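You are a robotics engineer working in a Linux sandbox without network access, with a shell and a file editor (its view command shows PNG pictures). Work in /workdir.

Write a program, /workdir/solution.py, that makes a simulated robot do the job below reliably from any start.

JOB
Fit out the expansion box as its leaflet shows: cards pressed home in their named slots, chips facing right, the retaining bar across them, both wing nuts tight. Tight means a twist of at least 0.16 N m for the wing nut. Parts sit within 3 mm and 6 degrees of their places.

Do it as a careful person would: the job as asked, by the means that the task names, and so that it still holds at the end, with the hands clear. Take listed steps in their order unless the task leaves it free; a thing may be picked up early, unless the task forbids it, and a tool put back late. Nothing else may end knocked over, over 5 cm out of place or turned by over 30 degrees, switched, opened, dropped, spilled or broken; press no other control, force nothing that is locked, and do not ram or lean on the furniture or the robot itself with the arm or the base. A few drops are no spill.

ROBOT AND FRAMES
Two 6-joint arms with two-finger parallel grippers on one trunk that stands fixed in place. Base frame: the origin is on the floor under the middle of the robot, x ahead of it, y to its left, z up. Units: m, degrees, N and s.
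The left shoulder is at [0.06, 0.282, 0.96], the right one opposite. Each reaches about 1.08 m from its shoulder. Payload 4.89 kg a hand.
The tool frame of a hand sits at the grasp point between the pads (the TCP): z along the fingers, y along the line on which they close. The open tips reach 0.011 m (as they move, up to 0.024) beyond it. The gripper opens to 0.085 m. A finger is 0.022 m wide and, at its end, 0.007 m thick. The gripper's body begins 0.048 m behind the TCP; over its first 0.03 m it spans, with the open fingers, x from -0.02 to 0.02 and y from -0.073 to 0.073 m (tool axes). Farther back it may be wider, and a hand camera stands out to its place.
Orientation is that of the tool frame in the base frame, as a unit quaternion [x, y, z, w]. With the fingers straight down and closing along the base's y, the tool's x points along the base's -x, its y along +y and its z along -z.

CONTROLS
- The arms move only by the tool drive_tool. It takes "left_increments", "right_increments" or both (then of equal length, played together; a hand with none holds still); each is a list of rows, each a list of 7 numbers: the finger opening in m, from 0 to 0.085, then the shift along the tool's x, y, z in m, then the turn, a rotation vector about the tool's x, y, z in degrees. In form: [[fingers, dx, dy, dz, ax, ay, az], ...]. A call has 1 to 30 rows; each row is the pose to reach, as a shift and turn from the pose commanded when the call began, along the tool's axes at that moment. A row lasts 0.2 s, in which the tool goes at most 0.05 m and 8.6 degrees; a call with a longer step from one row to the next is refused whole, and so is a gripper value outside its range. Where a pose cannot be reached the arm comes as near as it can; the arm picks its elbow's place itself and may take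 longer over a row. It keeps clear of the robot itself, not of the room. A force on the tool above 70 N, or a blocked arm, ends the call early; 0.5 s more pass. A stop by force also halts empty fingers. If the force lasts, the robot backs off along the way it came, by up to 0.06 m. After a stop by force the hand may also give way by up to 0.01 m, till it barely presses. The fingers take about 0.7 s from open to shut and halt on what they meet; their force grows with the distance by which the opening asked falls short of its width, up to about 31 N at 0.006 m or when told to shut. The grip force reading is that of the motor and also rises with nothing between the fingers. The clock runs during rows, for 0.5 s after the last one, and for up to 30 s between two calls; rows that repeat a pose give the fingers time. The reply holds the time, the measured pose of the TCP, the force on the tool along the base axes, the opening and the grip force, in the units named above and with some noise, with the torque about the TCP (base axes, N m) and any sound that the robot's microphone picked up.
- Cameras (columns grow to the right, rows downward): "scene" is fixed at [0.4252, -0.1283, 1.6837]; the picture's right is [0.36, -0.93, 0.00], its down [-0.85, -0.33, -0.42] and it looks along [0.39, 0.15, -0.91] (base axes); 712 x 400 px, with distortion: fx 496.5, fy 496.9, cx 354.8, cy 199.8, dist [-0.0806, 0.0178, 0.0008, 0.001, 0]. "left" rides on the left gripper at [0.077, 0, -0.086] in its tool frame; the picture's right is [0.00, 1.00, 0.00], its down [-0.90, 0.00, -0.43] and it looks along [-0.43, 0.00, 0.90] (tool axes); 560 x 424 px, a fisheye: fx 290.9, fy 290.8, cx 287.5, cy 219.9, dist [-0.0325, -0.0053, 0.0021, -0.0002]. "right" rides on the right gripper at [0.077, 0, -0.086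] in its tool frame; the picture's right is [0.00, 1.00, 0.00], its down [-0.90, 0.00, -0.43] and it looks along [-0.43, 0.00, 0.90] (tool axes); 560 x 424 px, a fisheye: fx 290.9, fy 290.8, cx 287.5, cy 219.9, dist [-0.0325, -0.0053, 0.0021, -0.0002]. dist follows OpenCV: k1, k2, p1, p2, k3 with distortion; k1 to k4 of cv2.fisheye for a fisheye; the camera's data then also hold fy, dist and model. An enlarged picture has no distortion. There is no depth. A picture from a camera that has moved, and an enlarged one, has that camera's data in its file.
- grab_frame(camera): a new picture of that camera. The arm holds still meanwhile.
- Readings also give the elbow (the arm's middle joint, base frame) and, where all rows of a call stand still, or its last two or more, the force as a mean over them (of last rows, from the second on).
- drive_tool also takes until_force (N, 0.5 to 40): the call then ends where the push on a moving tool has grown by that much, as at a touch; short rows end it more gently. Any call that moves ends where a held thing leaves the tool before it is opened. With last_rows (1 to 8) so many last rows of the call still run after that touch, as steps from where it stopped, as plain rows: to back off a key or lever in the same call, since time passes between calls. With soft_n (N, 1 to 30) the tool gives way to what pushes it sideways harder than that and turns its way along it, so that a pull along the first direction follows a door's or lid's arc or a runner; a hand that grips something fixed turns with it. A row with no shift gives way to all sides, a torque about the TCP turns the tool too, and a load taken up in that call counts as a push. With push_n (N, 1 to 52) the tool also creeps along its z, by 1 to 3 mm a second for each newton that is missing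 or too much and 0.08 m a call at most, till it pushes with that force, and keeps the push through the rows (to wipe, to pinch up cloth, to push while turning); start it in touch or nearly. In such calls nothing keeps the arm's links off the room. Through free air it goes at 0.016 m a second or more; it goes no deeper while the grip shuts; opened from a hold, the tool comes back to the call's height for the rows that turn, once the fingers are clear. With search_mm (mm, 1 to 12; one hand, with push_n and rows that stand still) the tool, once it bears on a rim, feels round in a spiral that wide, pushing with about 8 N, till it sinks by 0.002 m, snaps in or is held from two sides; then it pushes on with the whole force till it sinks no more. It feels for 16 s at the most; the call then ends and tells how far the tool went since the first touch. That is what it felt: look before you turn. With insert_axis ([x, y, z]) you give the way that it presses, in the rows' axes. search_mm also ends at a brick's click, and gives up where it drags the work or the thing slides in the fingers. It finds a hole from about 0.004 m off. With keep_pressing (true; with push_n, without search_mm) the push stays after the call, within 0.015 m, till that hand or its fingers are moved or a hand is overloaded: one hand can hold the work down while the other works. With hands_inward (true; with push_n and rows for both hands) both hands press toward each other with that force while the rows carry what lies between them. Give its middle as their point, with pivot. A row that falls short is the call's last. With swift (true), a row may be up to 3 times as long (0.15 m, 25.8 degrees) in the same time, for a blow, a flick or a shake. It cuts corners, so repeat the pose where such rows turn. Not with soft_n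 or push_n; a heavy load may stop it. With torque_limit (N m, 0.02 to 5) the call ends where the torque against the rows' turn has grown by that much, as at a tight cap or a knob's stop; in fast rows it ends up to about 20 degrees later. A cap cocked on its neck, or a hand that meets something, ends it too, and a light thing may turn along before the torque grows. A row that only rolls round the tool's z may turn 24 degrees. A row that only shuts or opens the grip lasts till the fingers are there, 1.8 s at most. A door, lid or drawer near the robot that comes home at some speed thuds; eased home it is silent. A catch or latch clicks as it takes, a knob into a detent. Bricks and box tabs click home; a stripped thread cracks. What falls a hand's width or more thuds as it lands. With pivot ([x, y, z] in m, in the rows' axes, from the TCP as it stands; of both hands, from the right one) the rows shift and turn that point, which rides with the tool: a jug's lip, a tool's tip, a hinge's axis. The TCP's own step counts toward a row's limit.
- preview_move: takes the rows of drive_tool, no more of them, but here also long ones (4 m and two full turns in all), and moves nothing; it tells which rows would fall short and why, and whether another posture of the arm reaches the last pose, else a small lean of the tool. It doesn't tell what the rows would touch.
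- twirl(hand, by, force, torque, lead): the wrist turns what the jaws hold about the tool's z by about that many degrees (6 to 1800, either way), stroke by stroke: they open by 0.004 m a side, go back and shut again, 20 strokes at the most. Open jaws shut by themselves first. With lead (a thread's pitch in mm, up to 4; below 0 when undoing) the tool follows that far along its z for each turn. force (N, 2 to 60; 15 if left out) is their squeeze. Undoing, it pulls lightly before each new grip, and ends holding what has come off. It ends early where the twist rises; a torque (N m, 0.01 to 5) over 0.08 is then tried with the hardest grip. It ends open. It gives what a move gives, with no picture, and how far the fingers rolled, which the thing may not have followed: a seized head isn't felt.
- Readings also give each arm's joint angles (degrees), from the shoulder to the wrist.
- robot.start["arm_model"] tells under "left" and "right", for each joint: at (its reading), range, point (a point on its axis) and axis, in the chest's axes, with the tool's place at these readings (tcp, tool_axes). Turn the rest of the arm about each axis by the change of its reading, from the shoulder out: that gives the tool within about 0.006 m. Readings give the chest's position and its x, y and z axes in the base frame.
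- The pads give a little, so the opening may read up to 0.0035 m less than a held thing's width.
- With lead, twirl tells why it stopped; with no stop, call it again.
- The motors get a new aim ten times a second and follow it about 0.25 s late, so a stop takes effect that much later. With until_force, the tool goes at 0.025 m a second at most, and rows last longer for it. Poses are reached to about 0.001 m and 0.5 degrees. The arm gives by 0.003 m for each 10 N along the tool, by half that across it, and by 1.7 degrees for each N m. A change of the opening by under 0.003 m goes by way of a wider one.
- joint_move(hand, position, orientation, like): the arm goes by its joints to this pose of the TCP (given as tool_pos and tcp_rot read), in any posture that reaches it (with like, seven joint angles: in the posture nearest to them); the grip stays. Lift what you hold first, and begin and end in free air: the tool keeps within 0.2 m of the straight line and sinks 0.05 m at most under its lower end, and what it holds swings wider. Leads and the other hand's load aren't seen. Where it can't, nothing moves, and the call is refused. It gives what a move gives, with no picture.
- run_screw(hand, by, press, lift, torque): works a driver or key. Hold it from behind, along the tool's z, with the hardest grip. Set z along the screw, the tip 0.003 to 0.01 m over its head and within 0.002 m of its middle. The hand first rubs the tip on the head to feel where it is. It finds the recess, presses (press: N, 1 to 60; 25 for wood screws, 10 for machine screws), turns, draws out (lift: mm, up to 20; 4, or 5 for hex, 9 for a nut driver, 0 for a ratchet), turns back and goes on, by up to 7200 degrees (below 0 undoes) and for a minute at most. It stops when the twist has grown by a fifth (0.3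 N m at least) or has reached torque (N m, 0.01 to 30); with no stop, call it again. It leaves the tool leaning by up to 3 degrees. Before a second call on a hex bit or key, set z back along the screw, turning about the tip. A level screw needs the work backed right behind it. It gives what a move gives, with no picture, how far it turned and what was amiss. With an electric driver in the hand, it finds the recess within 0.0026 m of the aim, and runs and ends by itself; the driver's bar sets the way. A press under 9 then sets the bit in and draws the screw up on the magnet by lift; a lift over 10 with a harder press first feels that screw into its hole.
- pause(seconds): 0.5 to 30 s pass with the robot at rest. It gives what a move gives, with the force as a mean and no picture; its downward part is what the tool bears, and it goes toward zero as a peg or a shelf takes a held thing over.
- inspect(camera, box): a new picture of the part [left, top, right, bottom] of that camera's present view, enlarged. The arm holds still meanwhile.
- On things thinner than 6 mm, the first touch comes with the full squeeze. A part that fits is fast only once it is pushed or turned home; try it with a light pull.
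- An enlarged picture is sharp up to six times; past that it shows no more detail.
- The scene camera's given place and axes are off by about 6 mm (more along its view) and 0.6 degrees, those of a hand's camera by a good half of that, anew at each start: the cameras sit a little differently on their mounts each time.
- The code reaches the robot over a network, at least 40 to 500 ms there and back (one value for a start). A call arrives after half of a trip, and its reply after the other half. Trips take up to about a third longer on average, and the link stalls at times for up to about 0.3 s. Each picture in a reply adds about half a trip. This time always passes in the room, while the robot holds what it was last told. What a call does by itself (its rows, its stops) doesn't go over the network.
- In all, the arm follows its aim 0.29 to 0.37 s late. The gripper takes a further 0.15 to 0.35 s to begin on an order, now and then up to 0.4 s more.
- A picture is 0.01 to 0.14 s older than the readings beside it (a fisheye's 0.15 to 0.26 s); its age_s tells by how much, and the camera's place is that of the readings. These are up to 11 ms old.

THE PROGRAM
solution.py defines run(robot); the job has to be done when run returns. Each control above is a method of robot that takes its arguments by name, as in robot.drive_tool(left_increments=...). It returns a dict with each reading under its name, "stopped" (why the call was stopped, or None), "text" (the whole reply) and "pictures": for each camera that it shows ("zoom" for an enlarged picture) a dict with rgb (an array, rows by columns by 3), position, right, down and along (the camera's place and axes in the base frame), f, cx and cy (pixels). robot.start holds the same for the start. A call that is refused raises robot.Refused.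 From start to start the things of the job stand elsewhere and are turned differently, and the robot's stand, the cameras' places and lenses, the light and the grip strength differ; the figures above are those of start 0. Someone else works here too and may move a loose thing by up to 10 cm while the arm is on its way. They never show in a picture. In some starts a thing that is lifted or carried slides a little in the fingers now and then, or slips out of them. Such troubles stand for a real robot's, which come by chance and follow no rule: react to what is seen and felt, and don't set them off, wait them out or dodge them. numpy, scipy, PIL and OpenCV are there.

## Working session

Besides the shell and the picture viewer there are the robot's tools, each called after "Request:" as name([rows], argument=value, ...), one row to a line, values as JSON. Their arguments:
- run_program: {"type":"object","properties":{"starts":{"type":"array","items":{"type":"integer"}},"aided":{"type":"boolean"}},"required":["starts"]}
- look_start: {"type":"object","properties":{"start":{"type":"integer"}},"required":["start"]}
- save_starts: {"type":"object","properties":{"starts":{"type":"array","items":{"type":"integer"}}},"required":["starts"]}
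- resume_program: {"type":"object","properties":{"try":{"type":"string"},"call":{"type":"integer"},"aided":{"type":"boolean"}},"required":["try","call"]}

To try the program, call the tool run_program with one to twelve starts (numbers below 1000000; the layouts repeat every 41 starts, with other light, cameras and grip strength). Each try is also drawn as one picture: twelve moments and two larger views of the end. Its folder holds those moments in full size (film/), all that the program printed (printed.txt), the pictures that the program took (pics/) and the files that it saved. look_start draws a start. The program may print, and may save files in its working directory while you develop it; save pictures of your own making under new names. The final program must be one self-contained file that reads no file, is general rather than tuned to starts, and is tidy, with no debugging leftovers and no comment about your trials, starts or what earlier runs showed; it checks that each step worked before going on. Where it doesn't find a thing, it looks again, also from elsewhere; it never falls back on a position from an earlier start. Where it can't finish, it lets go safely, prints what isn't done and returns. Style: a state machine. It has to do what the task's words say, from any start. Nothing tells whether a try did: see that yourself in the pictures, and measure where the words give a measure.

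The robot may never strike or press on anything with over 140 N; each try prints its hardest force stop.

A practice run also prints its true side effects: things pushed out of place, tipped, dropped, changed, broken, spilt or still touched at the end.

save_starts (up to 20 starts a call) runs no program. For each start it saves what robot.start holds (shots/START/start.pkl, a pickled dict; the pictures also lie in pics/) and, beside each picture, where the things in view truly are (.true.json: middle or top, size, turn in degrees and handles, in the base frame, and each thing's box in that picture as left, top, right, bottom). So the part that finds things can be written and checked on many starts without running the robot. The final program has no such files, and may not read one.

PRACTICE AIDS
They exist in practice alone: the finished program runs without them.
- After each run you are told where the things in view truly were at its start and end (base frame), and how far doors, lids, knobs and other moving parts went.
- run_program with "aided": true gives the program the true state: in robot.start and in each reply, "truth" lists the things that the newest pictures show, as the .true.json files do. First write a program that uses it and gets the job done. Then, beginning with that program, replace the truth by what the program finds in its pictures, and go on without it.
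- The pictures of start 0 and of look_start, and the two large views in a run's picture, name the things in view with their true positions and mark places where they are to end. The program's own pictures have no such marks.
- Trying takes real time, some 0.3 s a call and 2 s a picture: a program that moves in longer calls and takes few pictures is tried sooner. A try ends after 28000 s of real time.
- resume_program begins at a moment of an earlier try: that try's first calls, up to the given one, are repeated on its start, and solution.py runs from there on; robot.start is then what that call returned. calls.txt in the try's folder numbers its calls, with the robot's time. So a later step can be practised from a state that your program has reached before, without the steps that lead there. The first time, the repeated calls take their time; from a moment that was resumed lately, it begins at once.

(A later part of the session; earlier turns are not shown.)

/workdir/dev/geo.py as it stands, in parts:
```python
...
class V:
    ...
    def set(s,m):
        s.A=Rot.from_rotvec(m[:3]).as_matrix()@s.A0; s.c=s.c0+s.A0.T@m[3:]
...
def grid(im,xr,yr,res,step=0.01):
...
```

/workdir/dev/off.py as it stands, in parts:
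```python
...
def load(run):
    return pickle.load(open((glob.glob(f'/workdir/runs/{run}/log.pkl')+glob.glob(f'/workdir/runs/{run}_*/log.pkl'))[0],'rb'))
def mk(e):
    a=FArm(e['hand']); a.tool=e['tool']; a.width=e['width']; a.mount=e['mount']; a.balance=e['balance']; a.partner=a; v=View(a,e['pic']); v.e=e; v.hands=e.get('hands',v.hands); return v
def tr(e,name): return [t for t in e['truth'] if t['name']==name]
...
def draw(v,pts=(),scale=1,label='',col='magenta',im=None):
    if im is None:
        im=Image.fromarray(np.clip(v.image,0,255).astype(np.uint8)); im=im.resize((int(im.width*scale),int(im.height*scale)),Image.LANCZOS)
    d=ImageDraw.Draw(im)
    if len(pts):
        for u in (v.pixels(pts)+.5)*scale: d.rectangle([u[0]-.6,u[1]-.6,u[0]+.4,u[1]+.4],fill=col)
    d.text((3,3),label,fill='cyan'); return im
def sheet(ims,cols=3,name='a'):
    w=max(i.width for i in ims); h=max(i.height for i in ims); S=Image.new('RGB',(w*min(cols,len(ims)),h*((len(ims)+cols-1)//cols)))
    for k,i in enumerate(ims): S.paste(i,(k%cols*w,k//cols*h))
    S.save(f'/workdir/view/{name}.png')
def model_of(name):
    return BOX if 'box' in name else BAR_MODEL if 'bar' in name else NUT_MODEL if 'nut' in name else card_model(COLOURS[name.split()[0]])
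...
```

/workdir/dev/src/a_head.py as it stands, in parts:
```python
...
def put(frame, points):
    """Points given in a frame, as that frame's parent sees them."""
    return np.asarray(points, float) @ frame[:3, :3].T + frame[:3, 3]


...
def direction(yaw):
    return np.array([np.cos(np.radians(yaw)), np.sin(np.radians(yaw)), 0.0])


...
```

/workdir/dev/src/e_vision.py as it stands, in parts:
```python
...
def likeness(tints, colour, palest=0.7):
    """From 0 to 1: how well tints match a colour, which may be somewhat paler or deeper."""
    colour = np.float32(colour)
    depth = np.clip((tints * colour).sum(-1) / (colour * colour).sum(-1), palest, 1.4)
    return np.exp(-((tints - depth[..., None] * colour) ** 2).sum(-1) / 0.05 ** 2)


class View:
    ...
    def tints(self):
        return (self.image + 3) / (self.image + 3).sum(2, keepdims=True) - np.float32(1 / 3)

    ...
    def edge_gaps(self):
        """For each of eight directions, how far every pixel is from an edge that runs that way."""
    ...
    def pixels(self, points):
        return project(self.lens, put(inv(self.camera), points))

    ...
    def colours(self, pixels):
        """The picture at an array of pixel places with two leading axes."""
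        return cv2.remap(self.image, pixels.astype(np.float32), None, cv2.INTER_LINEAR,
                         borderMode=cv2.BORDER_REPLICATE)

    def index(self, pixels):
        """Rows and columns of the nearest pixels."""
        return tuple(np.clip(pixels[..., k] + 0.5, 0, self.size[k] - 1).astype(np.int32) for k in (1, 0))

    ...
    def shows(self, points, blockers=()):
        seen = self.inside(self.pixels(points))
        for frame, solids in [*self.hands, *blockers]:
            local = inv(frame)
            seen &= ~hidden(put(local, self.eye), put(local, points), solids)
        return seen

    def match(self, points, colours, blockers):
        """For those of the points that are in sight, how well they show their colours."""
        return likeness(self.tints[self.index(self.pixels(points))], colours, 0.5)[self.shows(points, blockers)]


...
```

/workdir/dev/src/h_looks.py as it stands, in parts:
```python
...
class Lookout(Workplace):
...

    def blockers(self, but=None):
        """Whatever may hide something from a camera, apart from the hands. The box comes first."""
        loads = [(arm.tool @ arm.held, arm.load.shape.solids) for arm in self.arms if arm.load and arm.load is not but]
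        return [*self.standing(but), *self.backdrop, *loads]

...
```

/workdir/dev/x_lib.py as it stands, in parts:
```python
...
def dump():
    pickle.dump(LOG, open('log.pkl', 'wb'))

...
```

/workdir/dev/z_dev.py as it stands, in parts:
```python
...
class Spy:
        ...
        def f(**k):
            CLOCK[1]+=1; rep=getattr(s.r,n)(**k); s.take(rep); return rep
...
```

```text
truly, at the end (base frame, m): expansion box middle [0.738, 0.062, 0.8], turned 96.0 degrees; retaining bar middle [0.821, 0.283, 0.759], turned -1.0 degrees; memory card middle [0.737, -0.011, 0.801], turned 96.0 degrees; video card middle [0.734, 0.025, 0.808], turned -84.0 degrees; sound card middle [0.712, -0.27, 0.788], turned -97.0 degrees; disk card middle [0.725, -0.162, 0.788], turned -97.0 degrees; printer card middle [0.721, -0.196, 0.788], turned 83.0 degrees; wing nut middle [0.682, 0.333, 0.748], turned 1.0 degrees; wing nut middle [0.733, 0.38, 0.748], turned -31.0 degrees; microswitch middle [0.533, -0.59, 0.745], turned 70.0 degrees; folded club t-shirt middle [0.482, 0.688, 0.771], turned -89.0 degrees; microswitch middle [0.524, -0.659, 0.745], turned -165.0 degrees
not sit in its place
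   # 288s c204 fit43 v57 carry/measure_held/measure left video card share 0.70 moved [ 0.2 -1.1 -2.2] [-0.2 -0.3  0.2] err [ 1.3  0.5 -2.1] yaw 0.1 tilt 0.5/0
   # 298s c214 fit45 v59 carry/measure_held/measure left video card share 0.73 moved [0.1 0.3 0.5] [-0.0 -0.1  0.3] err [ 1.0  1.1 -1.8] yaw 0.3 tilt 0.2/0
TROUBLE [313.1, 224] press_card the video card does not go home
   # 316s c229 fit48 v62 carry/measure_held/measure left video card share 0.77 moved [-0.1 -0.4  0.6] [ 1.3 -0.1 -0.1] err [ 1.3  0.8 -1.9] yaw -0.3 tilt 1.6/2
   # 324s c235 fit50 v64 carry/measure_held/measure left video card share 0.72 moved [ 0.1  0.1 -0.1] [ 0.0 -0.1  0.1] err [ 1.5  0.3 -1.9] yaw 0.8 tilt 0.4/0
TROUBLE [333.3, 240] press_card the video card does not go home
   # 336s c245 fit53 v67 carry/measure_held/measure left video card share 0.76 moved [-0.2 -0.4  0.7] [ 0.7  0.1 -0.3] err [ 1.3  0.1 -2.3] yaw 0.7 tilt 1.3/2
   # 350s c257 fit55 v69 carry/measure_held/measure left video card share 0.67 moved [ 0.1  0.2 -0.6] [ 0.1  0.0 -0.0] err [ 1.4  0.5 -2.3] yaw 0.7 tilt 0.1/0
TROUBLE [378.1, 277] check_seat the video card does not sit in its place
   # 414s c305 fit63 v79 carry/measure_held/measure left video card share 0.67 moved [-0.3 -0.7 -0.9] [-0.4 -0.1  0.0] err [ 0.7  0.5 -2.0] yaw -0.0 tilt 0.4/0
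   # 428s c317 fit65 v81 carry/measure_held/measure left video card share 0.61 moved [0.5 0.5 0.2] [ 0.1 -0.1 -0.6] err [ 0.5  0.6 -1.9] yaw -1.1 tilt 0.2/0
   # 435s c324 fit67 v83 carry/measure_held/measure left video card share 0.63 moved [-0.6 -1.2 -1.3] [ 0.4 -0.1  0.6] err [ 0.8  0.0 -3.0] yaw 0.5 tilt 0.2/0
   # 445s c334 fit69 v85 carry/measure_held/measure left video card share 0.64 moved [0.1 0.7 0.5] [-0.4 -0.1  0.0] err [ 0.4  0.6 -2.5] yaw -0.1 tilt 0.2/0
TROUBLE [472.0, 352] check_seat the video card does not sit in its place
   # 505s c374 fit77 v95 carry/measure_held/measure left video card share 0.73 moved [ 0.3 -0.3 -1.8] [ 0.3 -0.0  0.1] err [ 0.6  0.0 -2.2] yaw -0.0 tilt 0.7/1
   # 519s c386 fit79 v97 carry/measure_held/measure left video card share 0.73 moved [ 0.1  0.2 -0.0] [ 0.3 -0.2  0.2] err [ 0.5  0.5 -2.2] yaw 0.2 tilt 0.6/0
TROUBLE [541.8, 402] check_seat the video card does not sit in its place
   # 542s c402 give_up video card right
   # 542s c402 finish video card right
left: ['video card', 'sound card', 'disk card', 'printer card', 'retaining bar', 'left wing nut', 'right wing nut'] [546.9, 403] 101 views 587s real

start 8: the program ran to its end; ended at 331 s after 232 calls; force stops 0; side effects: none; picture: runs/028_start8/film.png
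truly, at the start (base frame, m): expansion box middle [0.748, -0.057, 0.8], turned -77.0 degrees; retaining bar middle [0.733, 0.121, 0.759], turned 4.0 degrees; memory card middle [0.717, -0.369, 0.788], turned -84.0 degrees; video card middle [0.707, -0.259, 0.788], turned 96.0 degrees; sound card middle [0.721, -0.405, 0.788], turned -84.0 degrees; disk card middle [0.71, -0.297, 0.788], turned -84.0 degrees; printer card middle [0.714, -0.331, 0.788], turned 96.0 degrees; wing nut middle [0.727, 0.289, 0.748], turned 142.0 degrees; wing nut middle [0.864, 0.361, 0.748], turned -99.0 degrees; card holder middle [0.714, -0.332, 0.752], turned -84.0 degrees; bar rest middle [0.733, 0.121, 0.747], turned -86.0 degrees; microswitch middle [0.533, -0.69, 0.745], turned 70.0 degrees; stick shaft middle [0.699, -0.755, 0.788], turned -90.0 degrees; gate plate middle [0.659, -0.755, 0.761], turned -90.0 degrees; parts rest middle [0.677, -0.755, 0.749], turned -90.0 degrees; microswitch middle [0.585, -0.751, 0.745], turned 10.0 degrees
truly, at the end (base frame, m): expansion box middle [0.748, -0.057, 0.8], turned -77.0 degrees; retaining bar middle [0.733, 0.121, 0.759], turned 4.0 degrees; memory card middle [0.74, 0.015, 0.801], turned -77.0 degrees; video card middle [0.748, -0.02, 0.801], turned -77.0 degrees; sound card middle [0.721, -0.405, 0.788], turned -84.0 degrees; disk card middle [0.71, -0.297, 0.788], turned -84.0 degrees; printer card middle [0.714, -0.331, 0.788], turned 96.0 degrees; wing nut middle [0.727, 0.289, 0.748], turned 142.0 degrees; wing nut middle [0.864, 0.361, 0.748], turned -99.0 degrees; expansion box leaflet middle [0.917, -0.064, 0.889], turned -89.0 degrees; bar rest middle [0.733, 0.121, 0.747], turned -86.0 degrees; card holder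 middle [0.714, -0.332, 0.752], turned -84.0 degrees
   # 0s c0 find_box memory card left
   # 10s c6 survey memory card left
the memory card is in place
   # 212s c147 fit27 v38 carry/measure_held/measure right video card share 0.73 moved [-0.1  0.8 -0.7] [-0.8 -0.1 -0.1] err [ 0.3  0.1 -1.6] yaw 0.2 tilt 0.9/0
TROUBLE [257.5, 185] check_seat the video card does not sit in its place
   # 321s c223 LYING 59 {'name': 'video card', 'centre': [0.748, -0.02, 0.801], 'size': [0.012, 0.11, 0.086], 'yaw': -77.0, 'tilt': 0, 'foot_top_z': [0.758, 0.844]}
Traceback (most recent call last):
  File "solution.py", line 1631, in search
    try: return Job.search(self,part)
                ~~~~~~~~~~^^^^^^^^^^^
  File "solution.py", line 1141, in search
    raise Trouble(f"the {part.name} is not to be found")
<run_path>.Trouble: the video card is not to be found

During handling of the above exception, another exception occurred:

Traceback (most recent call last):
  File "solution.py", line 1645, in run
    try: state=state()
               ~~~~~^^
  File "solution.py", line 1303, in find_part
    part.pose = self.search(part)
                ~~~~~~~~~~~^^^^^^
  File "solution.py", line 1633, in search
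    if GALLERY and part.pose is not None: self.gallery(part); part.done=True; self.tries=0; self.part=next((p for p in self.parts if not p.done),None); say('SKIPPED',part.name)
                                          ~~~~~~~~~~~~^^^^^^
  File "solution.py", line 1629, in gallery
    self.look_at(arm,c,.24,lean=lean,aside=aside); arm.view([c],{CARD:.09,BAR:.14,NUT:.035}[part.shape])
    ~~~~~~~~~~~~^^^^^^^^^^^^^^^^^^^^^^^^^^^^^^^^^
  File "solution.py", line 1002, in look_at
    self.travel(arm, self.within_reach(arm, self.raised(tool, WIDE_OPEN, arm.cargo())),
                                                        ^^^^
UnboundLocalError: cannot access local variable 'tool' where it is not associated with a value
left: ['video card', 'sound card', 'disk card', 'printer card', 'retaining bar', 'left wing nut', 'right wing nut'] [330.7, 232] 63 views 377s real

start 10: the program ran to its end; ended at 461 s after 311 calls; force stops 0; side effects: none; picture: runs/028_start10/film.png
truly, at the start (base frame, m): expansion box middle [0.826, 0.021, 0.8], turned 105.0 degrees; retaining bar middle [0.885, 0.228, 0.759], turned -1.0 degrees; memory card middle [0.898, -0.339, 0.788], turned -77.0 degrees; video card middle [0.874, -0.231, 0.788], turned 103.0 degrees; sound card middle [0.906, -0.374, 0.788], turned -77.0 degrees; disk card middle [0.882, -0.269, 0.788], turned -77.0 degrees; printer card middle [0.89, -0.301, 0.788], turned 103.0 degrees; wing nut middle [0.737, 0.302, 0.748], turned 90.0 degrees; wing nut middle [0.97, 0.328, 0.748], turned -79.0 degrees; bar rest middle [0.885, 0.228, 0.747], turned -91.0 degrees
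truly, at the end (base frame, m): expansion box middle [0.826, 0.021, 0.8], turned 105.0 degrees; retaining bar middle [0.885, 0.228, 0.759], turned -1.0 degrees; memory card middle [0.836, -0.051, 0.801], turned 105.0 degrees; video card middle [0.872, -0.234, 0.788], turned -77.0 degrees; sound card middle [0.906, -0.374, 0.788], turned -77.0 degrees; disk card middle [0.882, -0.269, 0.788], turned -77.0 degrees; printer card middle [0.89, -0.301, 0.788], turned 103.0 degrees; wing nut middle [0.737, 0.302, 0.748], turned 90.0 degrees; wing nut middle [0.97, 0.328, 0.748], turned -79.0 degrees; folded club t-shirt middle [0.582, 0.638, 0.771], turned -89.0 degrees; folded club t-shirt middle [0.585, 0.642, 0.75], turned -91.0 degrees
   # 0s c0 find_box memory card left
   # 10s c5 survey memory card left
   # 131s c79 fit16 v24 carry/measure_held/measure left memory card share 0.81 moved [-0.1  0.2 -5.1] [ 0.3  0.1 -0.2] err [ 0.3 -0.7 -0.7] yaw -0.1 tilt 0.2/0
the memory card is in place
TROUBLE [239.9, 162] check_seat the video card does not sit in its place
   # 269s c183 hand_over video card right
   # 288s c192 take_back video card right
   # 333s c221 fit39 v52 carry/measure_held/measure left video card share 0.75 moved [-0.1  1.3  1.5] [ 0.1  0.2 -0.1] err [-1.4 -0.7  1.3] yaw -0.4 tilt 0.6/0
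   # 341s c229 fit41 v54 carry/measure_held/measure left video card share 0.74 moved [ 0.0 -0.0  0.0] [-0.0 -0.0  0.0] err [-1.2 -1.1  0.6] yaw -0.4 tilt 0.3/0
TROUBLE [349.9, 233] press_card the video card does not go home
TROUBLE [368.7, 247] press_card the video card does not go home
TROUBLE [387.3, 261] press_card the video card does not go home
   # 409s c282 fit58 v71 carry/measure_held/measure left video card share 0.73 moved [0.0 0.1 0.1] [-0.1  0.0 -0.1] err [-2.1 -0.6  0.7] yaw -0.4 tilt 0.1/0
TROUBLE [421.7, 291] press_card the video card missed its guides
TROUBLE [438.1, 303] press_card the video card does not go home
   # 438s c303 give_up video card right
   # 455s c309 finish video card right
left: ['video card', 'sound card', 'disk card', 'printer card', 'retaining bar', 'left wing nut', 'right wing nut'] [461.3, 311] 77 views 499s real

start 11: the program ran to its end; ended at 214 s after 148 calls; force stops 0; side effects: none; picture: runs/028_start11/film.png
truly, at the start (base frame, m): expansion box middle [0.789, 0.1, 0.8], turned -65.0 degrees; retaining bar middle [0.812, 0.352, 0.759], turned -10.0 degrees; memory card middle [0.792, -0.234, 0.788], turned -84.0 degrees; video card middle [0.781, -0.124, 0.788], turned 96.0 degrees; sound card middle [0.796, -0.27, 0.788], turned -84.0 degrees; disk card middle [0.785, -0.162, 0.788], turned -84.0 degrees; printer card middle [0.788, -0.196, 0.788], turned 96.0 degrees; wing nut middle [0.743, 0.432, 0.748], turned -69.0 degrees; wing nut middle [0.983, 0.366, 0.748], turned 23.0 degrees; card holder middle [0.789, -0.197, 0.752], turned -84.0 degrees
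truly, at the end (base frame, m): expansion box middle [0.789, 0.1, 0.8], turned -65.0 degrees; retaining bar middle [0.812, 0.352, 0.759], turned -10.0 degrees; memory card middle [0.766, 0.168, 0.801], turned -65.0 degrees; video card middle [0.8, -0.077, 0.762], turned -84.0 degrees; sound card middle [0.796, -0.27, 0.788], turned -84.0 degrees; disk card middle [0.785, -0.162, 0.788], turned -84.0 degrees; printer card middle [0.788, -0.196, 0.788], turned 96.0 degrees; wing nut middle [0.743, 0.432, 0.748], turned -69.0 degrees; wing nut middle [0.983, 0.366, 0.748], turned 23.0 degrees; card holder middle [0.789, -0.197, 0.752], turned -84.0 degrees; expansion box leaflet middle [0.981, 0.1, 0.889], turned -90.0 degrees
one
   # 204s c139 LYING 36 {'name': 'video card', 'centre': [0.8, -0.077, 0.762], 'size': [0.012, 0.11, 0.086], 'yaw': -84.0, 'tilt': 111, 'foot_top_z': [0.739, 0.785]}
Traceback (most recent call last):
  File "solution.py", line 1631, in search
    try: return Job.search(self,part)
                ~~~~~~~~~~^^^^^^^^^^^
  File "solution.py", line 1127, in search
    arm = self.calibrate(self.nearest_arm(point))
  File "solution.py", line 1046, in calibrate
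    self.use(arm)
    ~~~~~~~~^^^^^
  File "solution.py", line 986, in use
    self.park(self.arm)
    ~~~~~~~~~^^^^^^^^^^
  File "solution.py", line 982, in park
    self.travel(arm, place, None if arm.load else WIDE_OPEN)
    ~~~~~~~~~~~^^^^^^^^^^^^^^^^^^^^^^^^^^^^^^^^^^^^^^^^^^^^^
  File "solution.py", line 970, in travel
    arm.move(start, rest=0)
    ~~~~~~~~^^^^^^^^^^^^^^^
  File "solution.py", line 449, in move
    return self.drive(tools[1:] + [goals[-1]] * rest, **options)
           ~~~~~~~~~~^^^^^^^^^^^^^^^^^^^^^^^^^^^^^^^^^^^^^^^^^^^
  File "solution.py", line 438, in drive
    raise Trouble(f"the {self.name} arm: {reply['stopped'] or 'a move fell short'}")
<run_path>.Trouble: the left arm: stopped in row 1 (left hand): the held thing left the tool; the commanded pose is now the measured one

During handling of the above exception, another exception occurred:

Traceback (most recent call last):
  File "solution.py", line 1645, in run
    try: state=state()
               ~~~~~^^
  File "solution.py", line 1303, in find_part
    part.pose = self.search(part)
                ~~~~~~~~~~~^^^^^^
  File "solution.py", line 1633, in search
    if GALLERY and part.pose is not None: self.gallery(part); part.done=True; self.tries=0; self.part=next((p for p in self.parts if not p.done),None); say('SKIPPED',part.name)
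                                          ~~~~~~~~~~~~^^^^^^
  File "solution.py", line 1629, in gallery
    self.look_at(arm,c,.24,lean=lean,aside=aside); arm.view([c],{CARD:.09,BAR:.14,NUT:.035}[part.shape])
    ~~~~~~~~~~~~^^^^^^^^^^^^^^^^^^^^^^^^^^^^^^^^^
  File "solution.py", line 1002, in look_at
    self.travel(arm, self.within_reach(arm, self.raised(tool, WIDE_OPEN, arm.cargo())),
                                                        ^^^^
UnboundLocalError: cannot access local variable 'tool' where it is not associated with a value
left: ['video card', 'sound card', 'disk card', 'printer card', 'retaining bar', 'left wing nut', 'right wing nut'] [213.9, 148] 40 views 232s real

start 13: the program ran to its end; ended at 204 s after 146 calls; force stops 0; side effects: none; picture: runs/028_start13/film.png
truly, at the start (base frame, m): expansion box middle [0.453, 0.52, 0.8], turned -139.0 degrees; retaining bar middle [0.342, 0.609, 0.759], turned 49.0 degrees; memory card middle [0.661, 0.313, 0.788], turned -23.0 degrees; video card middle [0.559, 0.356, 0.788], turned 157.0 degrees; sound card middle [0.694, 0.3, 0.788], turned -23.0 degrees; disk card middle [0.595, 0.341, 0.788], turned -23.0 degrees; printer card middle [0.626, 0.328, 0.788], turned 157.0 degrees; wing nut middle [0.245, 0.713, 0.748], turned 132.0 degrees; wing nut middle [0.277, 0.759, 0.748], turned -171.0 degrees; bar rest middle [0.342, 0.609, 0.747], turned -41.0 degrees; expansion box leaflet middle [0.638, 0.616, 0.889], turned -47.0 degrees; microswitch middle [0.794, -0.111, 0.745], turned 115.0 degrees; card holder middle [0.627, 0.328, 0.752], turned -23.0 degrees; microswitch middle [0.836, -0.166, 0.745], turned -120.0 degrees; microswitch middle [0.874, -0.117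, 0.745], turned 55.0 degrees
truly, at the end (base frame, m): expansion box middle [0.453, 0.52, 0.8], turned -139.0 degrees; retaining bar middle [0.342, 0.609, 0.759], turned 49.0 degrees; memory card middle [0.513, 0.56, 0.801], turned -139.0 degrees; video card middle [0.559, 0.356, 0.788], turned 157.0 degrees; sound card middle [0.694, 0.3, 0.788], turned -23.0 degrees; disk card middle [0.595, 0.341, 0.788], turned -23.0 degrees; printer card middle [0.626, 0.328, 0.788], turned 157.0 degrees; wing nut middle [0.245, 0.713, 0.748], turned 132.0 degrees; wing nut middle [0.277, 0.759, 0.748], turned -171.0 degrees; expansion box leaflet middle [0.638, 0.616, 0.889], turned -47.0 degrees; card holder middle [0.627, 0.328, 0.752], turned -23.0 degrees; bar rest middle [0.342, 0.609, 0.747], turned -41.0 degrees
x memory card left
   # 12s c6 survey memory card left
   # 93s c63 fit11 v19 carry/measure_held/side_views right expansion box share 0.53 moved [-4.4 -3.4 -9.2] [0.0 0.0 0.0] err [ 1.6  4.6 -9.4] yaw 0.1 tilt 0.0/0
   # 101s c71 fit13 v21 carry/measure_held/side_views right expansion box share 0.56 moved [-4.2 -2.7 -8.9] [0.0 0.0 0.0] err [ 1.9  4.0 -9.1] yaw 0.1 tilt 0.0/0
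TROUBLE [127.4, 91] check_seat the memory card does not sit in its place
   # 160s c116 fit23 v36 search/examine_card/both_faces left memory card share 0.16 moved [ 5.1 -3.2  0.2] [0.3 2.4 3.4] err [ -2.7 -75.5 -13.0] yaw -89.3 tilt 2.4/0
   # 167s c122 fit24 v38 search/examine_card/both_faces left memory card share 0.03 moved [-3.3  3.8  0.3] [-0.9 -1.7 -1.5] err [ -27.8 -105.9  -13.8] yaw -89.8 tilt 1.9/0
   # 194s c137 LYING 43 {'name': 'memory card', 'centre': [0.513, 0.56, 0.801], 'size': [0.012, 0.11, 0.086], 'yaw': -139.0, 'tilt': 0, 'foot_top_z': [0.758, 0.844]}
Traceback (most recent call last):
  File "solution.py", line 1631, in search
    try: return Job.search(self,part)
                ~~~~~~~~~~^^^^^^^^^^^
  File "solution.py", line 1141, in search
    raise Trouble(f"the {part.name} is not to be found")
<run_path>.Trouble: the memory card is not to be found

During handling of the above exception, another exception occurred:

Traceback (most recent call last):
  File "solution.py", line 1645, in run
    try: state=state()
               ~~~~~^^
  File "solution.py", line 1303, in find_part
    part.pose = self.search(part)
                ~~~~~~~~~~~^^^^^^
  File "solution.py", line 1633, in search
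    if GALLERY and part.pose is not None: self.gallery(part); part.done=True; self.tries=0; self.part=next((p for p in self.parts if not p.done),None); say('SKIPPED',part.name)
                                          ~~~~~~~~~~~~^^^^^^
  File "solution.py", line 1629, in gallery
    self.look_at(arm,c,.24,lean=lean,aside=aside); arm.view([c],{CARD:.09,BAR:.14,NUT:.035}[part.shape])
    ~~~~~~~~~~~~^^^^^^^^^^^^^^^^^^^^^^^^^^^^^^^^^
  File "solution.py", line 1002, in look_at
    self.travel(arm, self.within_reach(arm, self.raised(tool, WIDE_OPEN, arm.cargo())),
                                                        ^^^^
UnboundLocalError: cannot access local variable 'tool' where it is not associated with a value
left: ['memory card', 'video card', 'sound card', 'disk card', 'printer card', 'retaining bar', 'left wing nut', 'right wing nut'] [203.9, 146] 47 views 232s real

start 14: the program ran to its end; ended at 255 s after 171 calls; force stops 0; side effects: none; picture: runs/028_start14/film.png
truly, at the start (base frame, m): expansion box middle [0.72, -0.013, 0.8], turned -101.0 degrees; retaining bar middle [0.755, 0.182, 0.759], turned 2.0 degrees; memory card middle [0.748, -0.325, 0.788], turned -52.0 degrees; video card middle [0.68, -0.238, 0.788], turned 128.0 degrees; sound card middle [0.77, -0.353, 0.788], turned -52.0 degrees; disk card middle [0.703, -0.268, 0.788], turned -52.0 degrees; printer card middle [0.724, -0.295, 0.788], turned 128.0 degrees; wing nut middle [0.7, 0.361, 0.748], turned 136.0 degrees; wing nut middle [0.941, 0.268, 0.748], turned -31.0 degrees; card holder middle [0.725, -0.296, 0.752], turned -52.0 degrees; bar rest middle [0.755, 0.182, 0.747], turned -88.0 degrees; expansion box leaflet middle [0.918, -0.132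, 0.889], turned -92.0 degrees; microswitch middle [0.533, -0.69, 0.745], turned 70.0 degrees; stick shaft middle [0.699, -0.755, 0.788], turned -90.0 degrees; gate plate middle [0.659, -0.755, 0.761], turned -90.0 degrees
truly, at the end (base frame, m): expansion box middle [0.72, -0.013, 0.8], turned -101.0 degrees; retaining bar middle [0.755, 0.182, 0.759], turned 2.0 degrees; memory card middle [0.743, 0.056, 0.801], turned -101.0 degrees; video card middle [0.68, -0.238, 0.788], turned 128.0 degrees; sound card middle [0.77, -0.353, 0.788], turned -52.0 degrees; disk card middle [0.703, -0.268, 0.788], turned -52.0 degrees; printer card middle [0.724, -0.295, 0.788], turned 128.0 degrees; wing nut middle [0.7, 0.361, 0.748], turned 136.0 degrees; wing nut middle [0.941, 0.268, 0.748], turned -31.0 degrees; expansion box leaflet middle [0.918, -0.132, 0.889], turned -92.0 degrees; bar rest middle [0.755, 0.182, 0.747], turned -88.0 degrees; card holder middle [0.725, -0.296, 0.752], turned -52.0 degrees
   # 0s c0 find_box memory card left
   # 11s c6 survey memory card left
   # 127s c81 fit15 v23 carry/measure_held/side_views left expansion box share 0.74 moved [ 3.7 -1.7  0.6] [0.0 0.0 0.0] err [-2.1 -3.8  0.6] yaw -0.3 tilt 0.0/0
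   # 127s c82 fit16 v24 carry/measure_held/measure left memory card share 0.76 moved [ 0.2  1.8 -1.9] [-0.1  0.0  0.3] err [ 2.3 -0.9 -1.7] yaw -0.0 tilt 0.6/1
TROUBLE [175.1, 119] check_seat the memory card does not sit in its place
   # 209s c144 fit29 v42 search/examine_card/both_faces right memory card share 0.46 moved [-0.2  0.1 -0.6] [ 0.1 -0.7  0.9] err [ 118.5 -345.0  -12.9] yaw -80.8 tilt 0.7/0
   # 244s c162 LYING 47 {'name': 'memory card', 'centre': [0.743, 0.056, 0.801], 'size': [0.012, 0.11, 0.086], 'yaw': -101.0, 'tilt': 0, 'foot_top_z': [0.758, 0.844]}
Traceback (most recent call last):
  File "solution.py", line 1631, in search
    try: return Job.search(self,part)
                ~~~~~~~~~~^^^^^^^^^^^
  File "solution.py", line 1141, in search
    raise Trouble(f"the {part.name} is not to be found")
<run_path>.Trouble: the memory card is not to be found

During handling of the above exception, another exception occurred:

Traceback (most recent call last):
  File "solution.py", line 1645, in run
    try: state=state()
               ~~~~~^^
  File "solution.py", line 1303, in find_part
    part.pose = self.search(part)
                ~~~~~~~~~~~^^^^^^
  File "solution.py", line 1633, in search
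    if GALLERY and part.pose is not None: self.gallery(part); part.done=True; self.tries=0; self.part=next((p for p in self.parts if not p.done),None); say('SKIPPED',part.name)
                                          ~~~~~~~~~~~~^^^^^^
  File "solution.py", line 1629, in gallery
    self.look_at(arm,c,.24,lean=lean,aside=aside); arm.view([c],{CARD:.09,BAR:.14,NUT:.035}[part.shape])
    ~~~~~~~~~~~~^^^^^^^^^^^^^^^^^^^^^^^^^^^^^^^^^
  File "solution.py", line 1002, in look_at
    self.travel(arm, self.within_reach(arm, self.raised(tool, WIDE_OPEN, arm.cargo())),
                                                        ^^^^
UnboundLocalError: cannot access local variable 'tool' where it is not associated with a value
left: ['memory card', 'video card', 'sound card', 'disk card', 'printer card', 'retaining bar', 'left wing nut', 'right wing nut'] [255.0, 171] 51 views 266s real

start 15: the program ran to its end; ended at 444 s after 329 calls; force stops 0; side effects: none; picture: runs/028_start15/film.png
truly, at the start (base frame, m): expansion box middle [0.476, -0.495, 0.8], turned -42.0 degrees; retaining bar middle [0.582, -0.377, 0.759], turned -75.0 degrees; memory card middle [0.273, -0.639, 0.788], turned -130.0 degrees; video card middle [0.345, -0.555, 0.788], turned 50.0 degrees; sound card middle [0.25, -0.667, 0.788], turned -130.0 degrees; disk card middle [0.32, -0.584, 0.788], turned -130.0 degrees; printer card middle [0.298, -0.61, 0.788], turned 50.0 degrees; wing nut middle [0.703, -0.282, 0.748], turned -88.0 degrees; wing nut middle [0.812, -0.325, 0.748], turned 119.0 degrees; stick shaft middle [-0.075, -0.993, 0.788], turned -135.0 degrees; gate plate middle [-0.103, -0.964, 0.761], turned -135.0 degrees; parts rest middle [-0.091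, -0.977, 0.749], turned -135.0 degrees; card holder middle [0.297, -0.611, 0.752], turned -130.0 degrees; folded club t-shirt middle [0.721, 0.11, 0.771], turned -134.0 degrees
truly, at the end (base frame, m): expansion box middle [0.475, -0.495, 0.8], turned -42.0 degrees; retaining bar middle [0.582, -0.377, 0.759], turned -75.0 degrees; memory card middle [0.428, -0.441, 0.801], turned -42.0 degrees; video card middle [0.454, -0.465, 0.801], turned -42.0 degrees; sound card middle [0.481, -0.489, 0.801], turned -42.0 degrees; disk card middle [0.508, -0.513, 0.801], turned -42.0 degrees; printer card middle [0.298, -0.61, 0.788], turned 50.0 degrees; wing nut middle [0.703, -0.282, 0.748], turned -88.0 degrees; wing nut middle [0.812, -0.325, 0.748], turned 119.0 degrees; expansion box leaflet middle [0.582, -0.672, 0.889], turned -136.0 degrees; card holder middle [0.297, -0.611, 0.752], turned -130.0 degrees; bar rest middle [0.582, -0.377, 0.747], turned -165.0 degrees
ved [-0.7  3.9  0.3] [ 0.0  0.0 -0.0] err [2.0 2.8 0.3] yaw 0.0 tilt 0.0/0
the sound card is in place
   # 310s c232 fit46 v63 carry/measure_held/measure left disk card share 0.59 moved [ 0.4 -0.5 -2.2] [-0.7 -0.0 -0.1] err [ 0.2 -0.0 -1.1] yaw -0.0 tilt 0.4/0
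TROUBLE [355.5, 267] check_seat the disk card does not sit in its place
   # 403s c301 fit57 v82 search/examine_card/both_faces right disk card share 0.20 moved [-1.2  1.1  1.8] [-0.8  2.1  2.9] err [-452.8 -160.9  -10.9] yaw -15.4 tilt 2.2/0
   # 411s c307 fit58 v84 search/examine_card/both_faces right disk card share 0.14 moved [ 5.3  7.0 -0.3] [1.0 3.6 3.5] err [-545.0 -382.5  -13.7] yaw 15.6 tilt 3.8/0
   # 428s c317 fit59 v87 search/examine_card/both_faces right disk card share 0.29 moved [1.2 4.9 0.5] [-0.8 -0.4 -0.8] err [123.2 398.9 -12.1] yaw 65.4 tilt 0.9/0
   # 434s c320 LYING 88 {'name': 'disk card', 'centre': [0.508, -0.513, 0.801], 'size': [0.012, 0.11, 0.086], 'yaw': -42.0, 'tilt': 0, 'foot_top_z': [0.758, 0.844]}
Traceback (most recent call last):
  File "solution.py", line 1631, in search
    try: return Job.search(self,part)
                ~~~~~~~~~~^^^^^^^^^^^
  File "solution.py", line 1141, in search
    raise Trouble(f"the {part.name} is not to be found")
<run_path>.Trouble: the disk card is not to be found

During handling of the above exception, another exception occurred:

Traceback (most recent call last):
  File "solution.py", line 1645, in run
    try: state=state()
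               ~~~~~^^
  File "solution.py", line 1303, in find_part
    part.pose = self.search(part)
                ~~~~~~~~~~~^^^^^^
  File "solution.py", line 1633, in search
    if GALLERY and part.pose is not None: self.gallery(part); part.done=True; self.tries=0; self.part=next((p for p in self.parts if not p.done),None); say('SKIPPED',part.name)
                                          ~~~~~~~~~~~~^^^^^^
  File "solution.py", line 1629, in gallery
    self.look_at(arm,c,.24,lean=lean,aside=aside); arm.view([c],{CARD:.09,BAR:.14,NUT:.035}[part.shape])
    ~~~~~~~~~~~~^^^^^^^^^^^^^^^^^^^^^^^^^^^^^^^^^
  File "solution.py", line 1002, in look_at
    self.travel(arm, self.within_reach(arm, self.raised(tool, WIDE_OPEN, arm.cargo())),
                                                        ^^^^
UnboundLocalError: cannot access local variable 'tool' where it is not associated with a value
left: ['disk card', 'printer card', 'retaining bar', 'left wing nut', 'right wing nut'] [443.8, 329] 92 views 483s real

start 22: the program ran to its end; ended at 391 s after 281 calls; force stops 0; side effects: none; picture: runs/028_start22/film.png
truly, at the start (base frame, m): expansion box middle [0.495, 0.485, 0.8], turned -51.0 degrees; retaining bar middle [0.35, 0.622, 0.759], turned 72.0 degrees; memory card middle [0.686, 0.249, 0.788], turned -64.0 degrees; video card middle [0.638, 0.348, 0.788], turned 116.0 degrees; sound card middle [0.702, 0.216, 0.788], turned -64.0 degrees; disk card middle [0.655, 0.314, 0.788], turned -64.0 degrees; printer card middle [0.669, 0.283, 0.788], turned 116.0 degrees; wing nut middle [0.237, 0.739, 0.748], turned -142.0 degrees; wing nut middle [0.366, 0.786, 0.748], turned -30.0 degrees; bar rest middle [0.35, 0.622,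 0.747], turned -18.0 degrees; expansion box leaflet middle [0.643, 0.604, 0.889], turned -48.0 degrees; microswitch middle [0.794, -0.111, 0.745], turned 115.0 degrees; card holder middle [0.67, 0.282, 0.752], turned -64.0 degrees
truly, at the end (base frame, m): expansion box middle [0.495, 0.485, 0.8], turned -51.0 degrees; retaining bar middle [0.35, 0.622, 0.759], turned 72.0 degrees; memory card middle [0.456, 0.546, 0.801], turned -51.0 degrees; video card middle [0.639, 0.348, 0.788], turned -64.0 degrees; sound card middle [0.702, 0.216, 0.788], turned -64.0 degrees; disk card middle [0.655, 0.314, 0.788], turned -64.0 degrees; printer card middle [0.669, 0.283, 0.788], turned 116.0 degrees; wing nut middle [0.237, 0.739, 0.748], turned -142.0 degrees; wing nut middle [0.366, 0.786, 0.748], turned -30.0 degrees
4] [-0.3  1.7 -0.1] err [-1.3  1.0 -0.0] yaw -0.1 tilt 1.7/0
   # 233s c168 fit29 v43 pick/take/measure left video card share 0.91 moved [0.2 0.2 0.0] [-0.0  0.1  0.0] err [-1.6  1.0  0.0] yaw -0.1 tilt 1.7/0
   # 253s c181 fit31 v45 carry/measure_held/side_views right expansion box share 0.71 moved [3.8 6.2 2.2] [0.0 0.0 0.0] err [6.8 1.1 2.1] yaw -0.1 tilt 0.0/0
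   # 260s c187 fit33 v47 carry/measure_held/side_views right expansion box share 0.76 moved [2.9 7.2 1.5] [0.0 0.0 0.0] err [7.1 2.5 1.4] yaw -0.1 tilt 0.0/0
TROUBLE [266.5, 191] press_card the video card does not go home
   # 270s c195 fit36 v50 carry/measure_held/side_views right expansion box share 0.71 moved [3.5 6.2 2.2] [0.0 0.0 0.0] err [6.8 1.1 2.1] yaw -0.1 tilt 0.0/0
   # 277s c201 fit38 v52 carry/measure_held/side_views right expansion box share 0.76 moved [2.7 7.2 1.5] [0.0 0.0 0.0] err [7.0 2.3 1.4] yaw -0.1 tilt 0.0/0
TROUBLE [284.1, 205] press_card the video card does not go home
   # 287s c209 fit41 v55 carry/measure_held/side_views right expansion box share 0.71 moved [3.8 6.0 2.1] [ 0.0  0.0 -0.0] err [6.8 1.1 2.1] yaw -0.1 tilt 0.0/0
   # 297s c217 fit43 v57 carry/measure_held/side_views right expansion box share 0.75 moved [3.0 7.1 1.6] [ 0.0  0.0 -0.0] err [7.1 2.3 1.5] yaw -0.1 tilt 0.0/0
TROUBLE [303.6, 221] press_card the video card does not go home
   # 307s c225 fit46 v60 carry/measure_held/side_views right expansion box share 0.70 moved [3.6 6.1 2.2] [0.0 0.0 0.0] err [6.8 1.2 2.1] yaw -0.0 tilt 0.0/0
   # 307s c226 fit47 v61 carry/measure_held/measure right video card share 0.76 moved [-0.1 -0.3 -6.3] [ 0.8 -0.0  0.0] err [ 0.7 -0.1 -0.1] yaw 0.1 tilt 0.2/0
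   # 321s c237 fit48 v62 carry/measure_held/side_views right expansion box share 0.76 moved [2.8 7.1 1.5] [0.0 0.0 0.0] err [7.0 2.5 1.4] yaw -0.0 tilt 0.0/0
TROUBLE [335.4, 248] press_card the video card does not go home
   # 338s c252 fit51 v65 carry/measure_held/side_views right expansion box share 0.71 moved [3.7 6.2 2.3] [0.0 0.0 0.0] err [6.8 0.8 2.2] yaw -0.0 tilt 0.0/0
   # 351s c262 fit53 v67 carry/measure_held/side_views right expansion box share 0.75 moved [2.8 7.3 1.6] [0.0 0.0 0.0] err [7.1 2.2 1.5] yaw -0.0 tilt 0.0/0
TROUBLE [364.1, 272] press_card the video card does not go home
   # 364s c272 give_up video card left
   # 385s c279 finish video card left
left: ['video card', 'sound card', 'disk card', 'printer card', 'retaining bar', 'left wing nut', 'right wing nut'] [391.0, 281] 69 views 411s real

start 31: the program ran to its end; ended at 305 s after 175 calls; force stops 0; side effects: none; picture: runs/028_start31/film.png
truly, at the start (base frame, m): expansion box middle [0.799, 0.144, 0.8], turned 88.0 degrees; retaining bar middle [0.863, 0.352, 0.759], turned -14.0 degrees; memory card middle [0.859, -0.23, 0.788], turned -69.0 degrees; video card middle [0.82, -0.127, 0.788], turned 111.0 degrees; sound card middle [0.872, -0.263, 0.788], turned -69.0 degrees; disk card middle [0.833, -0.163, 0.788], turned -69.0 degrees; printer card middle [0.845, -0.194, 0.788], turned 111.0 degrees; wing nut middle [0.824, 0.424, 0.748], turned 14.0 degrees; wing nut middle [0.864, 0.461, 0.748], turned 5.0 degrees; bar rest middle [0.863, 0.352, 0.747], turned -104.0 degrees; card holder middle [0.846, -0.195, 0.752], turned -69.0 degrees; microswitch middle [0.633, -0.54, 0.745], turned 70.0 degrees; expansion box leaflet middle [1.008, 0.064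, 0.889], turned -91.0 degrees; microswitch middle [0.624, -0.609, 0.745], turned -165.0 degrees; microswitch middle [0.685, -0.601, 0.745], turned 10.0 degrees
truly, at the end (base frame, m): expansion box middle [0.799, 0.144, 0.8], turned 87.0 degrees; retaining bar middle [0.863, 0.352, 0.759], turned -14.0 degrees; memory card middle [0.787, 0.073, 0.801], turned 88.0 degrees; video card middle [0.82, -0.127, 0.788], turned 111.0 degrees; sound card middle [0.872, -0.263, 0.788], turned -69.0 degrees; disk card middle [0.833, -0.163, 0.788], turned -69.0 degrees; printer card middle [0.845, -0.194, 0.788], turned 111.0 degrees; wing nut middle [0.824, 0.424, 0.748], turned 14.0 degrees; wing nut middle [0.864, 0.461, 0.748], turned 5.0 degrees; expansion box leaflet middle [1.008, 0.064, 0.889], turned -91.0 degrees; card holder middle [0.846, -0.195, 0.752], turned -69.0 degrees; microswitch middle [0.633, -0.54, 0.745], turned 70.0 degrees; bar rest middle [0.863, 0.352, 0.747], turned -104.0 degrees; microswitch middle [0.624, -0.609, 0.745], turned -165.0 degrees
   # 0s c0 find_box memory card left
   # 12s c6 survey memory card left
TROUBLE [194.8, 110] check_seat the memory card does not sit in its place
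   # 228s c132 fit27 v39 search/examine_card/both_faces right memory card share 0.54 moved [-2.0 -5.8 -1.6] [ 0.7 -1.6 -1.0] err [ 170.6 -162.3  -14.5] yaw -89.3 tilt 1.8/0
   # 242s c141 fit28 v42 search/examine_card/both_faces right memory card share 0.55 moved [-2.3 -0.6 -0.8] [-1.5  1.9  0.9] err [ 165.7 -164.3  -12.9] yaw -87.9 tilt 2.4/0
   # 250s c147 fit29 v44 search/examine_card/both_faces right memory card share 0.56 moved [ 0.0  6.6 -0.1] [-4.2  4.0  2.7] err [ 158.6 -171.2  -13.8] yaw -86.7 tilt 5.8/0
   # 292s c166 LYING 49 {'name': 'memory card', 'centre': [0.787, 0.073, 0.801], 'size': [0.012, 0.11, 0.086], 'yaw': 88.0, 'tilt': 0, 'foot_top_z': [0.758, 0.844]}
Traceback (most recent call last):
  File "solution.py", line 1631, in search
    try: return Job.search(self,part)
                ~~~~~~~~~~^^^^^^^^^^^
  File "solution.py", line 1141, in search
    raise Trouble(f"the {part.name} is not to be found")
<run_path>.Trouble: the memory card is not to be found

During handling of the above exception, another exception occurred:

Traceback (most recent call last):
  File "solution.py", line 1645, in run
    try: state=state()
               ~~~~~^^
  File "solution.py", line 1303, in find_part
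    part.pose = self.search(part)
                ~~~~~~~~~~~^^^^^^
  File "solution.py", line 1633, in search
    if GALLERY and part.pose is not None: self.gallery(part); part.done=True; self.tries=0; self.part=next((p for p in self.parts if not p.done),None); say('SKIPPED',part.name)
                                          ~~~~~~~~~~~~^^^^^^
  File "solution.py", line 1629, in gallery
    self.look_at(arm,c,.24,lean=lean,aside=aside); arm.view([c],{CARD:.09,BAR:.14,NUT:.035}[part.shape])
    ~~~~~~~~~~~~^^^^^^^^^^^^^^^^^^^^^^^^^^^^^^^^^
  File "solution.py", line 1002, in look_at
    self.travel(arm, self.within_reach(arm, self.raised(tool, WIDE_OPEN, arm.cargo())),
                                                        ^^^^
UnboundLocalError: cannot access local variable 'tool' where it is not associated with a value
left: ['memory card', 'video card', 'sound card', 'disk card', 'printer card', 'retaining bar', 'left wing nut', 'right wing nut'] [304.5, 175] 53 views 297s real
```

```bash
cd /workdir/dev; cat > t3.py <<'EOF'
from off import *
ims=[]
for run,name in (('028_start2','video card'),('028_start3','memory card'),('028_start13','memory card'),('028_start15','disk card')):
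    L,F=load(run); fs=[f for f in F if 'check_seat' in f['tag'] and f['name']==name]; f=fs[0]; m=model_of(name)
    for n in f['views']:
        v=mk(L[n]); ex=put(inv(f['place']),v.eye)[0]; side=np.sign(ex)
        face=put(f['place'],[(side*.001,y,z) for y in np.linspace(-.046,.046,40) for z in np.linspace(-.06,-.02,20)])
        mm=v.match(face,m.spots[0,1],[(f['place'],m.solids),*f['blockers']])
        ims.append(draw(v,face[v.shows(face,[(f['place'],m.solids),*f['blockers']])][::7],.6,f'{run} eye {ex:.3f} n {len(mm)} {mm.mean():.2f}'))
sheet(ims,4)
EOF
python3 t3.py
```

```text
(no output)
```

View /workdir/view/a.png

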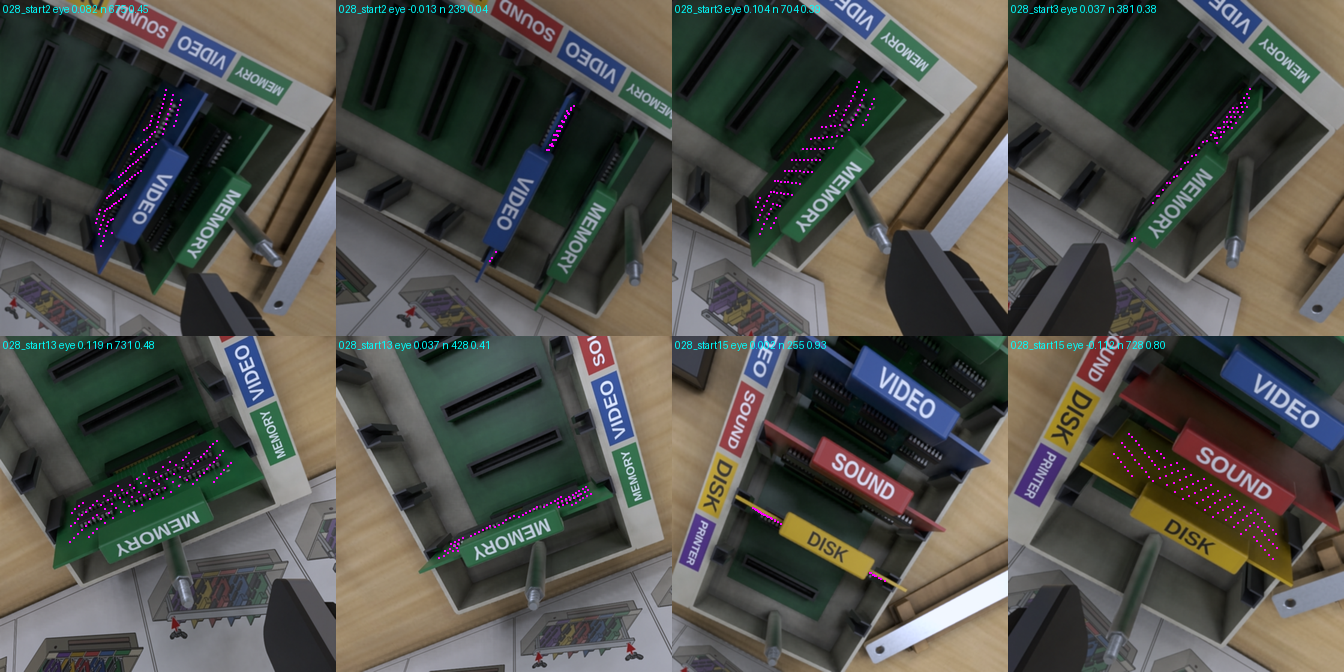

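```bash
cd /workdir/dev; cat > t3.py <<'EOF'
from off import *
rows=[]
for p in sorted(glob.glob('/workdir/runs/02[678]_*/log.pkl')):
    run=p.split('/')[-2]; L,F=load(run); done=set()
    for f in F:
        if 'card' not in f['name'] or f['share']<.66: continue
        m=model_of(f['name'])
        for i,n in enumerate(f['views']):
            e=L[n]; t=tr(e,f['name'])
            if n in done or not t or norm(put(f['place'],(0,0,-.043))-t[0]['centre'])>.004: continue
            done.add(n); v=mk(e)
            if 'tools' in f: v.tool=f['tools'][i]
            eye=put(inv(f['place']),v.eye)-(0,0,-.04); s=eye[0]/norm(eye); side=np.sign(s)
            if abs(s)<.1: continue
            chips=side*(f['place'][:3,0]@direction(t[0]['yaw']))>0
            face=put(f['place'],[(side*.001,y,z) for y in np.linspace(-.042,.042,40) for z in np.linspace(-.06,-.022,20)])
            sh=v.shows(face,[(f['place'],m.solids),*f['blockers']])
            if sh.sum()<150: continue
            px=v.pixels(face[sh]); c=v.colours(px[None])[0]; mm=likeness(v.tints[v.index(px)],m.spots[0,1],.5)
            g=v.edge_gaps.min(0)[v.index(px)]
            lb=np.log(c.sum(1)+10); grid=np.full(800,np.nan); grid[sh]=lb; grid=grid.reshape(40,20)
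            d=np.abs(np.r_[np.diff(grid,axis=0).ravel(),np.diff(grid,axis=1).ravel()]); d=d[~np.isnan(d)]
            rows.append((chips,abs(s),mm.mean(),(g<1.5).mean(),np.median(d),np.percentile(d,75),sh.sum(),run,n,f['name'],f['tag'][-3:-1]))
pickle.dump(rows,open('chips.pkl','wb'))
EOF
python3 t3.py; cat > t4.py <<'EOF'
import pickle,numpy as np
np.set_printoptions(precision=3,suppress=True,linewidth=200)
R=pickle.load(open('chips.pkl','rb'))
for lo,hi in ((.1,.2),(.2,.4),(.4,1)):
  for c in (0,1):
    A=np.array([r[2:6] for r in R if r[0]==c and lo<=r[1]<hi]); print(lo,'chips' if c else 'bare ',len(A),*[np.percentile(A[:,k],[0,5,50,95,100]) for k in range(4)])
for c in (0,1):
    for r in sorted([r for r in R if r[0]==c and r[1]>.2],key=lambda r:r[5]*(1 if c else -1))[:6]: print(c,np.array(r[1:7]),*r[7:])
EOF
python3 t4.py
```

```text
0.1 bare  19 [0.072 0.085 0.757 0.988 0.991] [0.031 0.059 0.16  0.355 0.427] [0.015 0.015 0.019 0.045 0.051] [0.027 0.029 0.037 0.091 0.091]
0.1 chips 44 [0.077 0.102 0.326 0.52  0.636] [0.483 0.541 0.736 0.854 0.886] [0.042 0.054 0.103 0.147 0.168] [0.148 0.167 0.238 0.345 0.479]
0.2 bare  44 [0.117 0.145 0.77  0.935 0.99 ] [0.    0.    0.029 0.105 0.158] [0.011 0.015 0.03  0.043 0.048] [0.019 0.028 0.055 0.076 0.081]
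0.2 chips 29 [0.055 0.078 0.293 0.489 0.545] [0.475 0.48  0.608 0.77  0.799] [0.069 0.089 0.122 0.154 0.158] [0.208 0.253 0.292 0.386 0.391]
0.4 bare  97 [0.355 0.467 0.954 0.988 0.995] [0.    0.001 0.046 0.093 0.171] [0.006 0.007 0.011 0.021 0.037] [0.011 0.014 0.021 0.037 0.074]
0.4 chips 49 [0.209 0.29  0.646 0.716 0.749] [0.302 0.333 0.398 0.566 0.619] [0.037 0.044 0.066 0.096 0.109] [0.142 0.15  0.177 0.271 0.287]
0 [  0.259   0.704   0.118   0.048   0.081 635.   ] 028_start31 19 memory card ['search', 'examine_card']
0 [  0.222   0.782   0.089   0.044   0.081 572.   ] 028_start11 19 memory card ['search', 'examine_card']
0 [  0.247   0.738   0.068   0.041   0.076 606.   ] 028_start8 19 memory card ['search', 'examine_card']
0 [  0.599   0.606   0.171   0.037   0.074 774.   ] 028_start13 15 memory card ['search', 'examine_card']
0 [  0.316   0.833   0.029   0.043   0.073 666.   ] 027_start1 30 video card ['find_part', 'search']
0 [  0.257   0.763   0.158   0.04    0.072 634.   ] 026_start0 30 video card ['find_part', 'search']
1 [  0.845   0.425   0.333   0.047   0.142 790.   ] 028_start10 25 memory card ['carry', 'measure_held']
1 [  0.634   0.505   0.472   0.037   0.143 754.   ] 028_start13 21 memory card ['carry', 'measure_held']
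1 [  0.848   0.343   0.329   0.041   0.149 765.   ] 028_start7 23 memory card ['carry', 'measure_held']
1 [  0.812   0.317   0.347   0.047   0.152 763.   ] 028_start7 27 memory card ['carry', 'measure_held']
1 [  0.749   0.41    0.333   0.043   0.154 778.   ] 028_start31 23 memory card ['carry', 'measure_held']
1 [  0.727   0.401   0.347   0.049   0.154 767.   ] 028_start31 25 memory card ['carry', 'measure_held']
```

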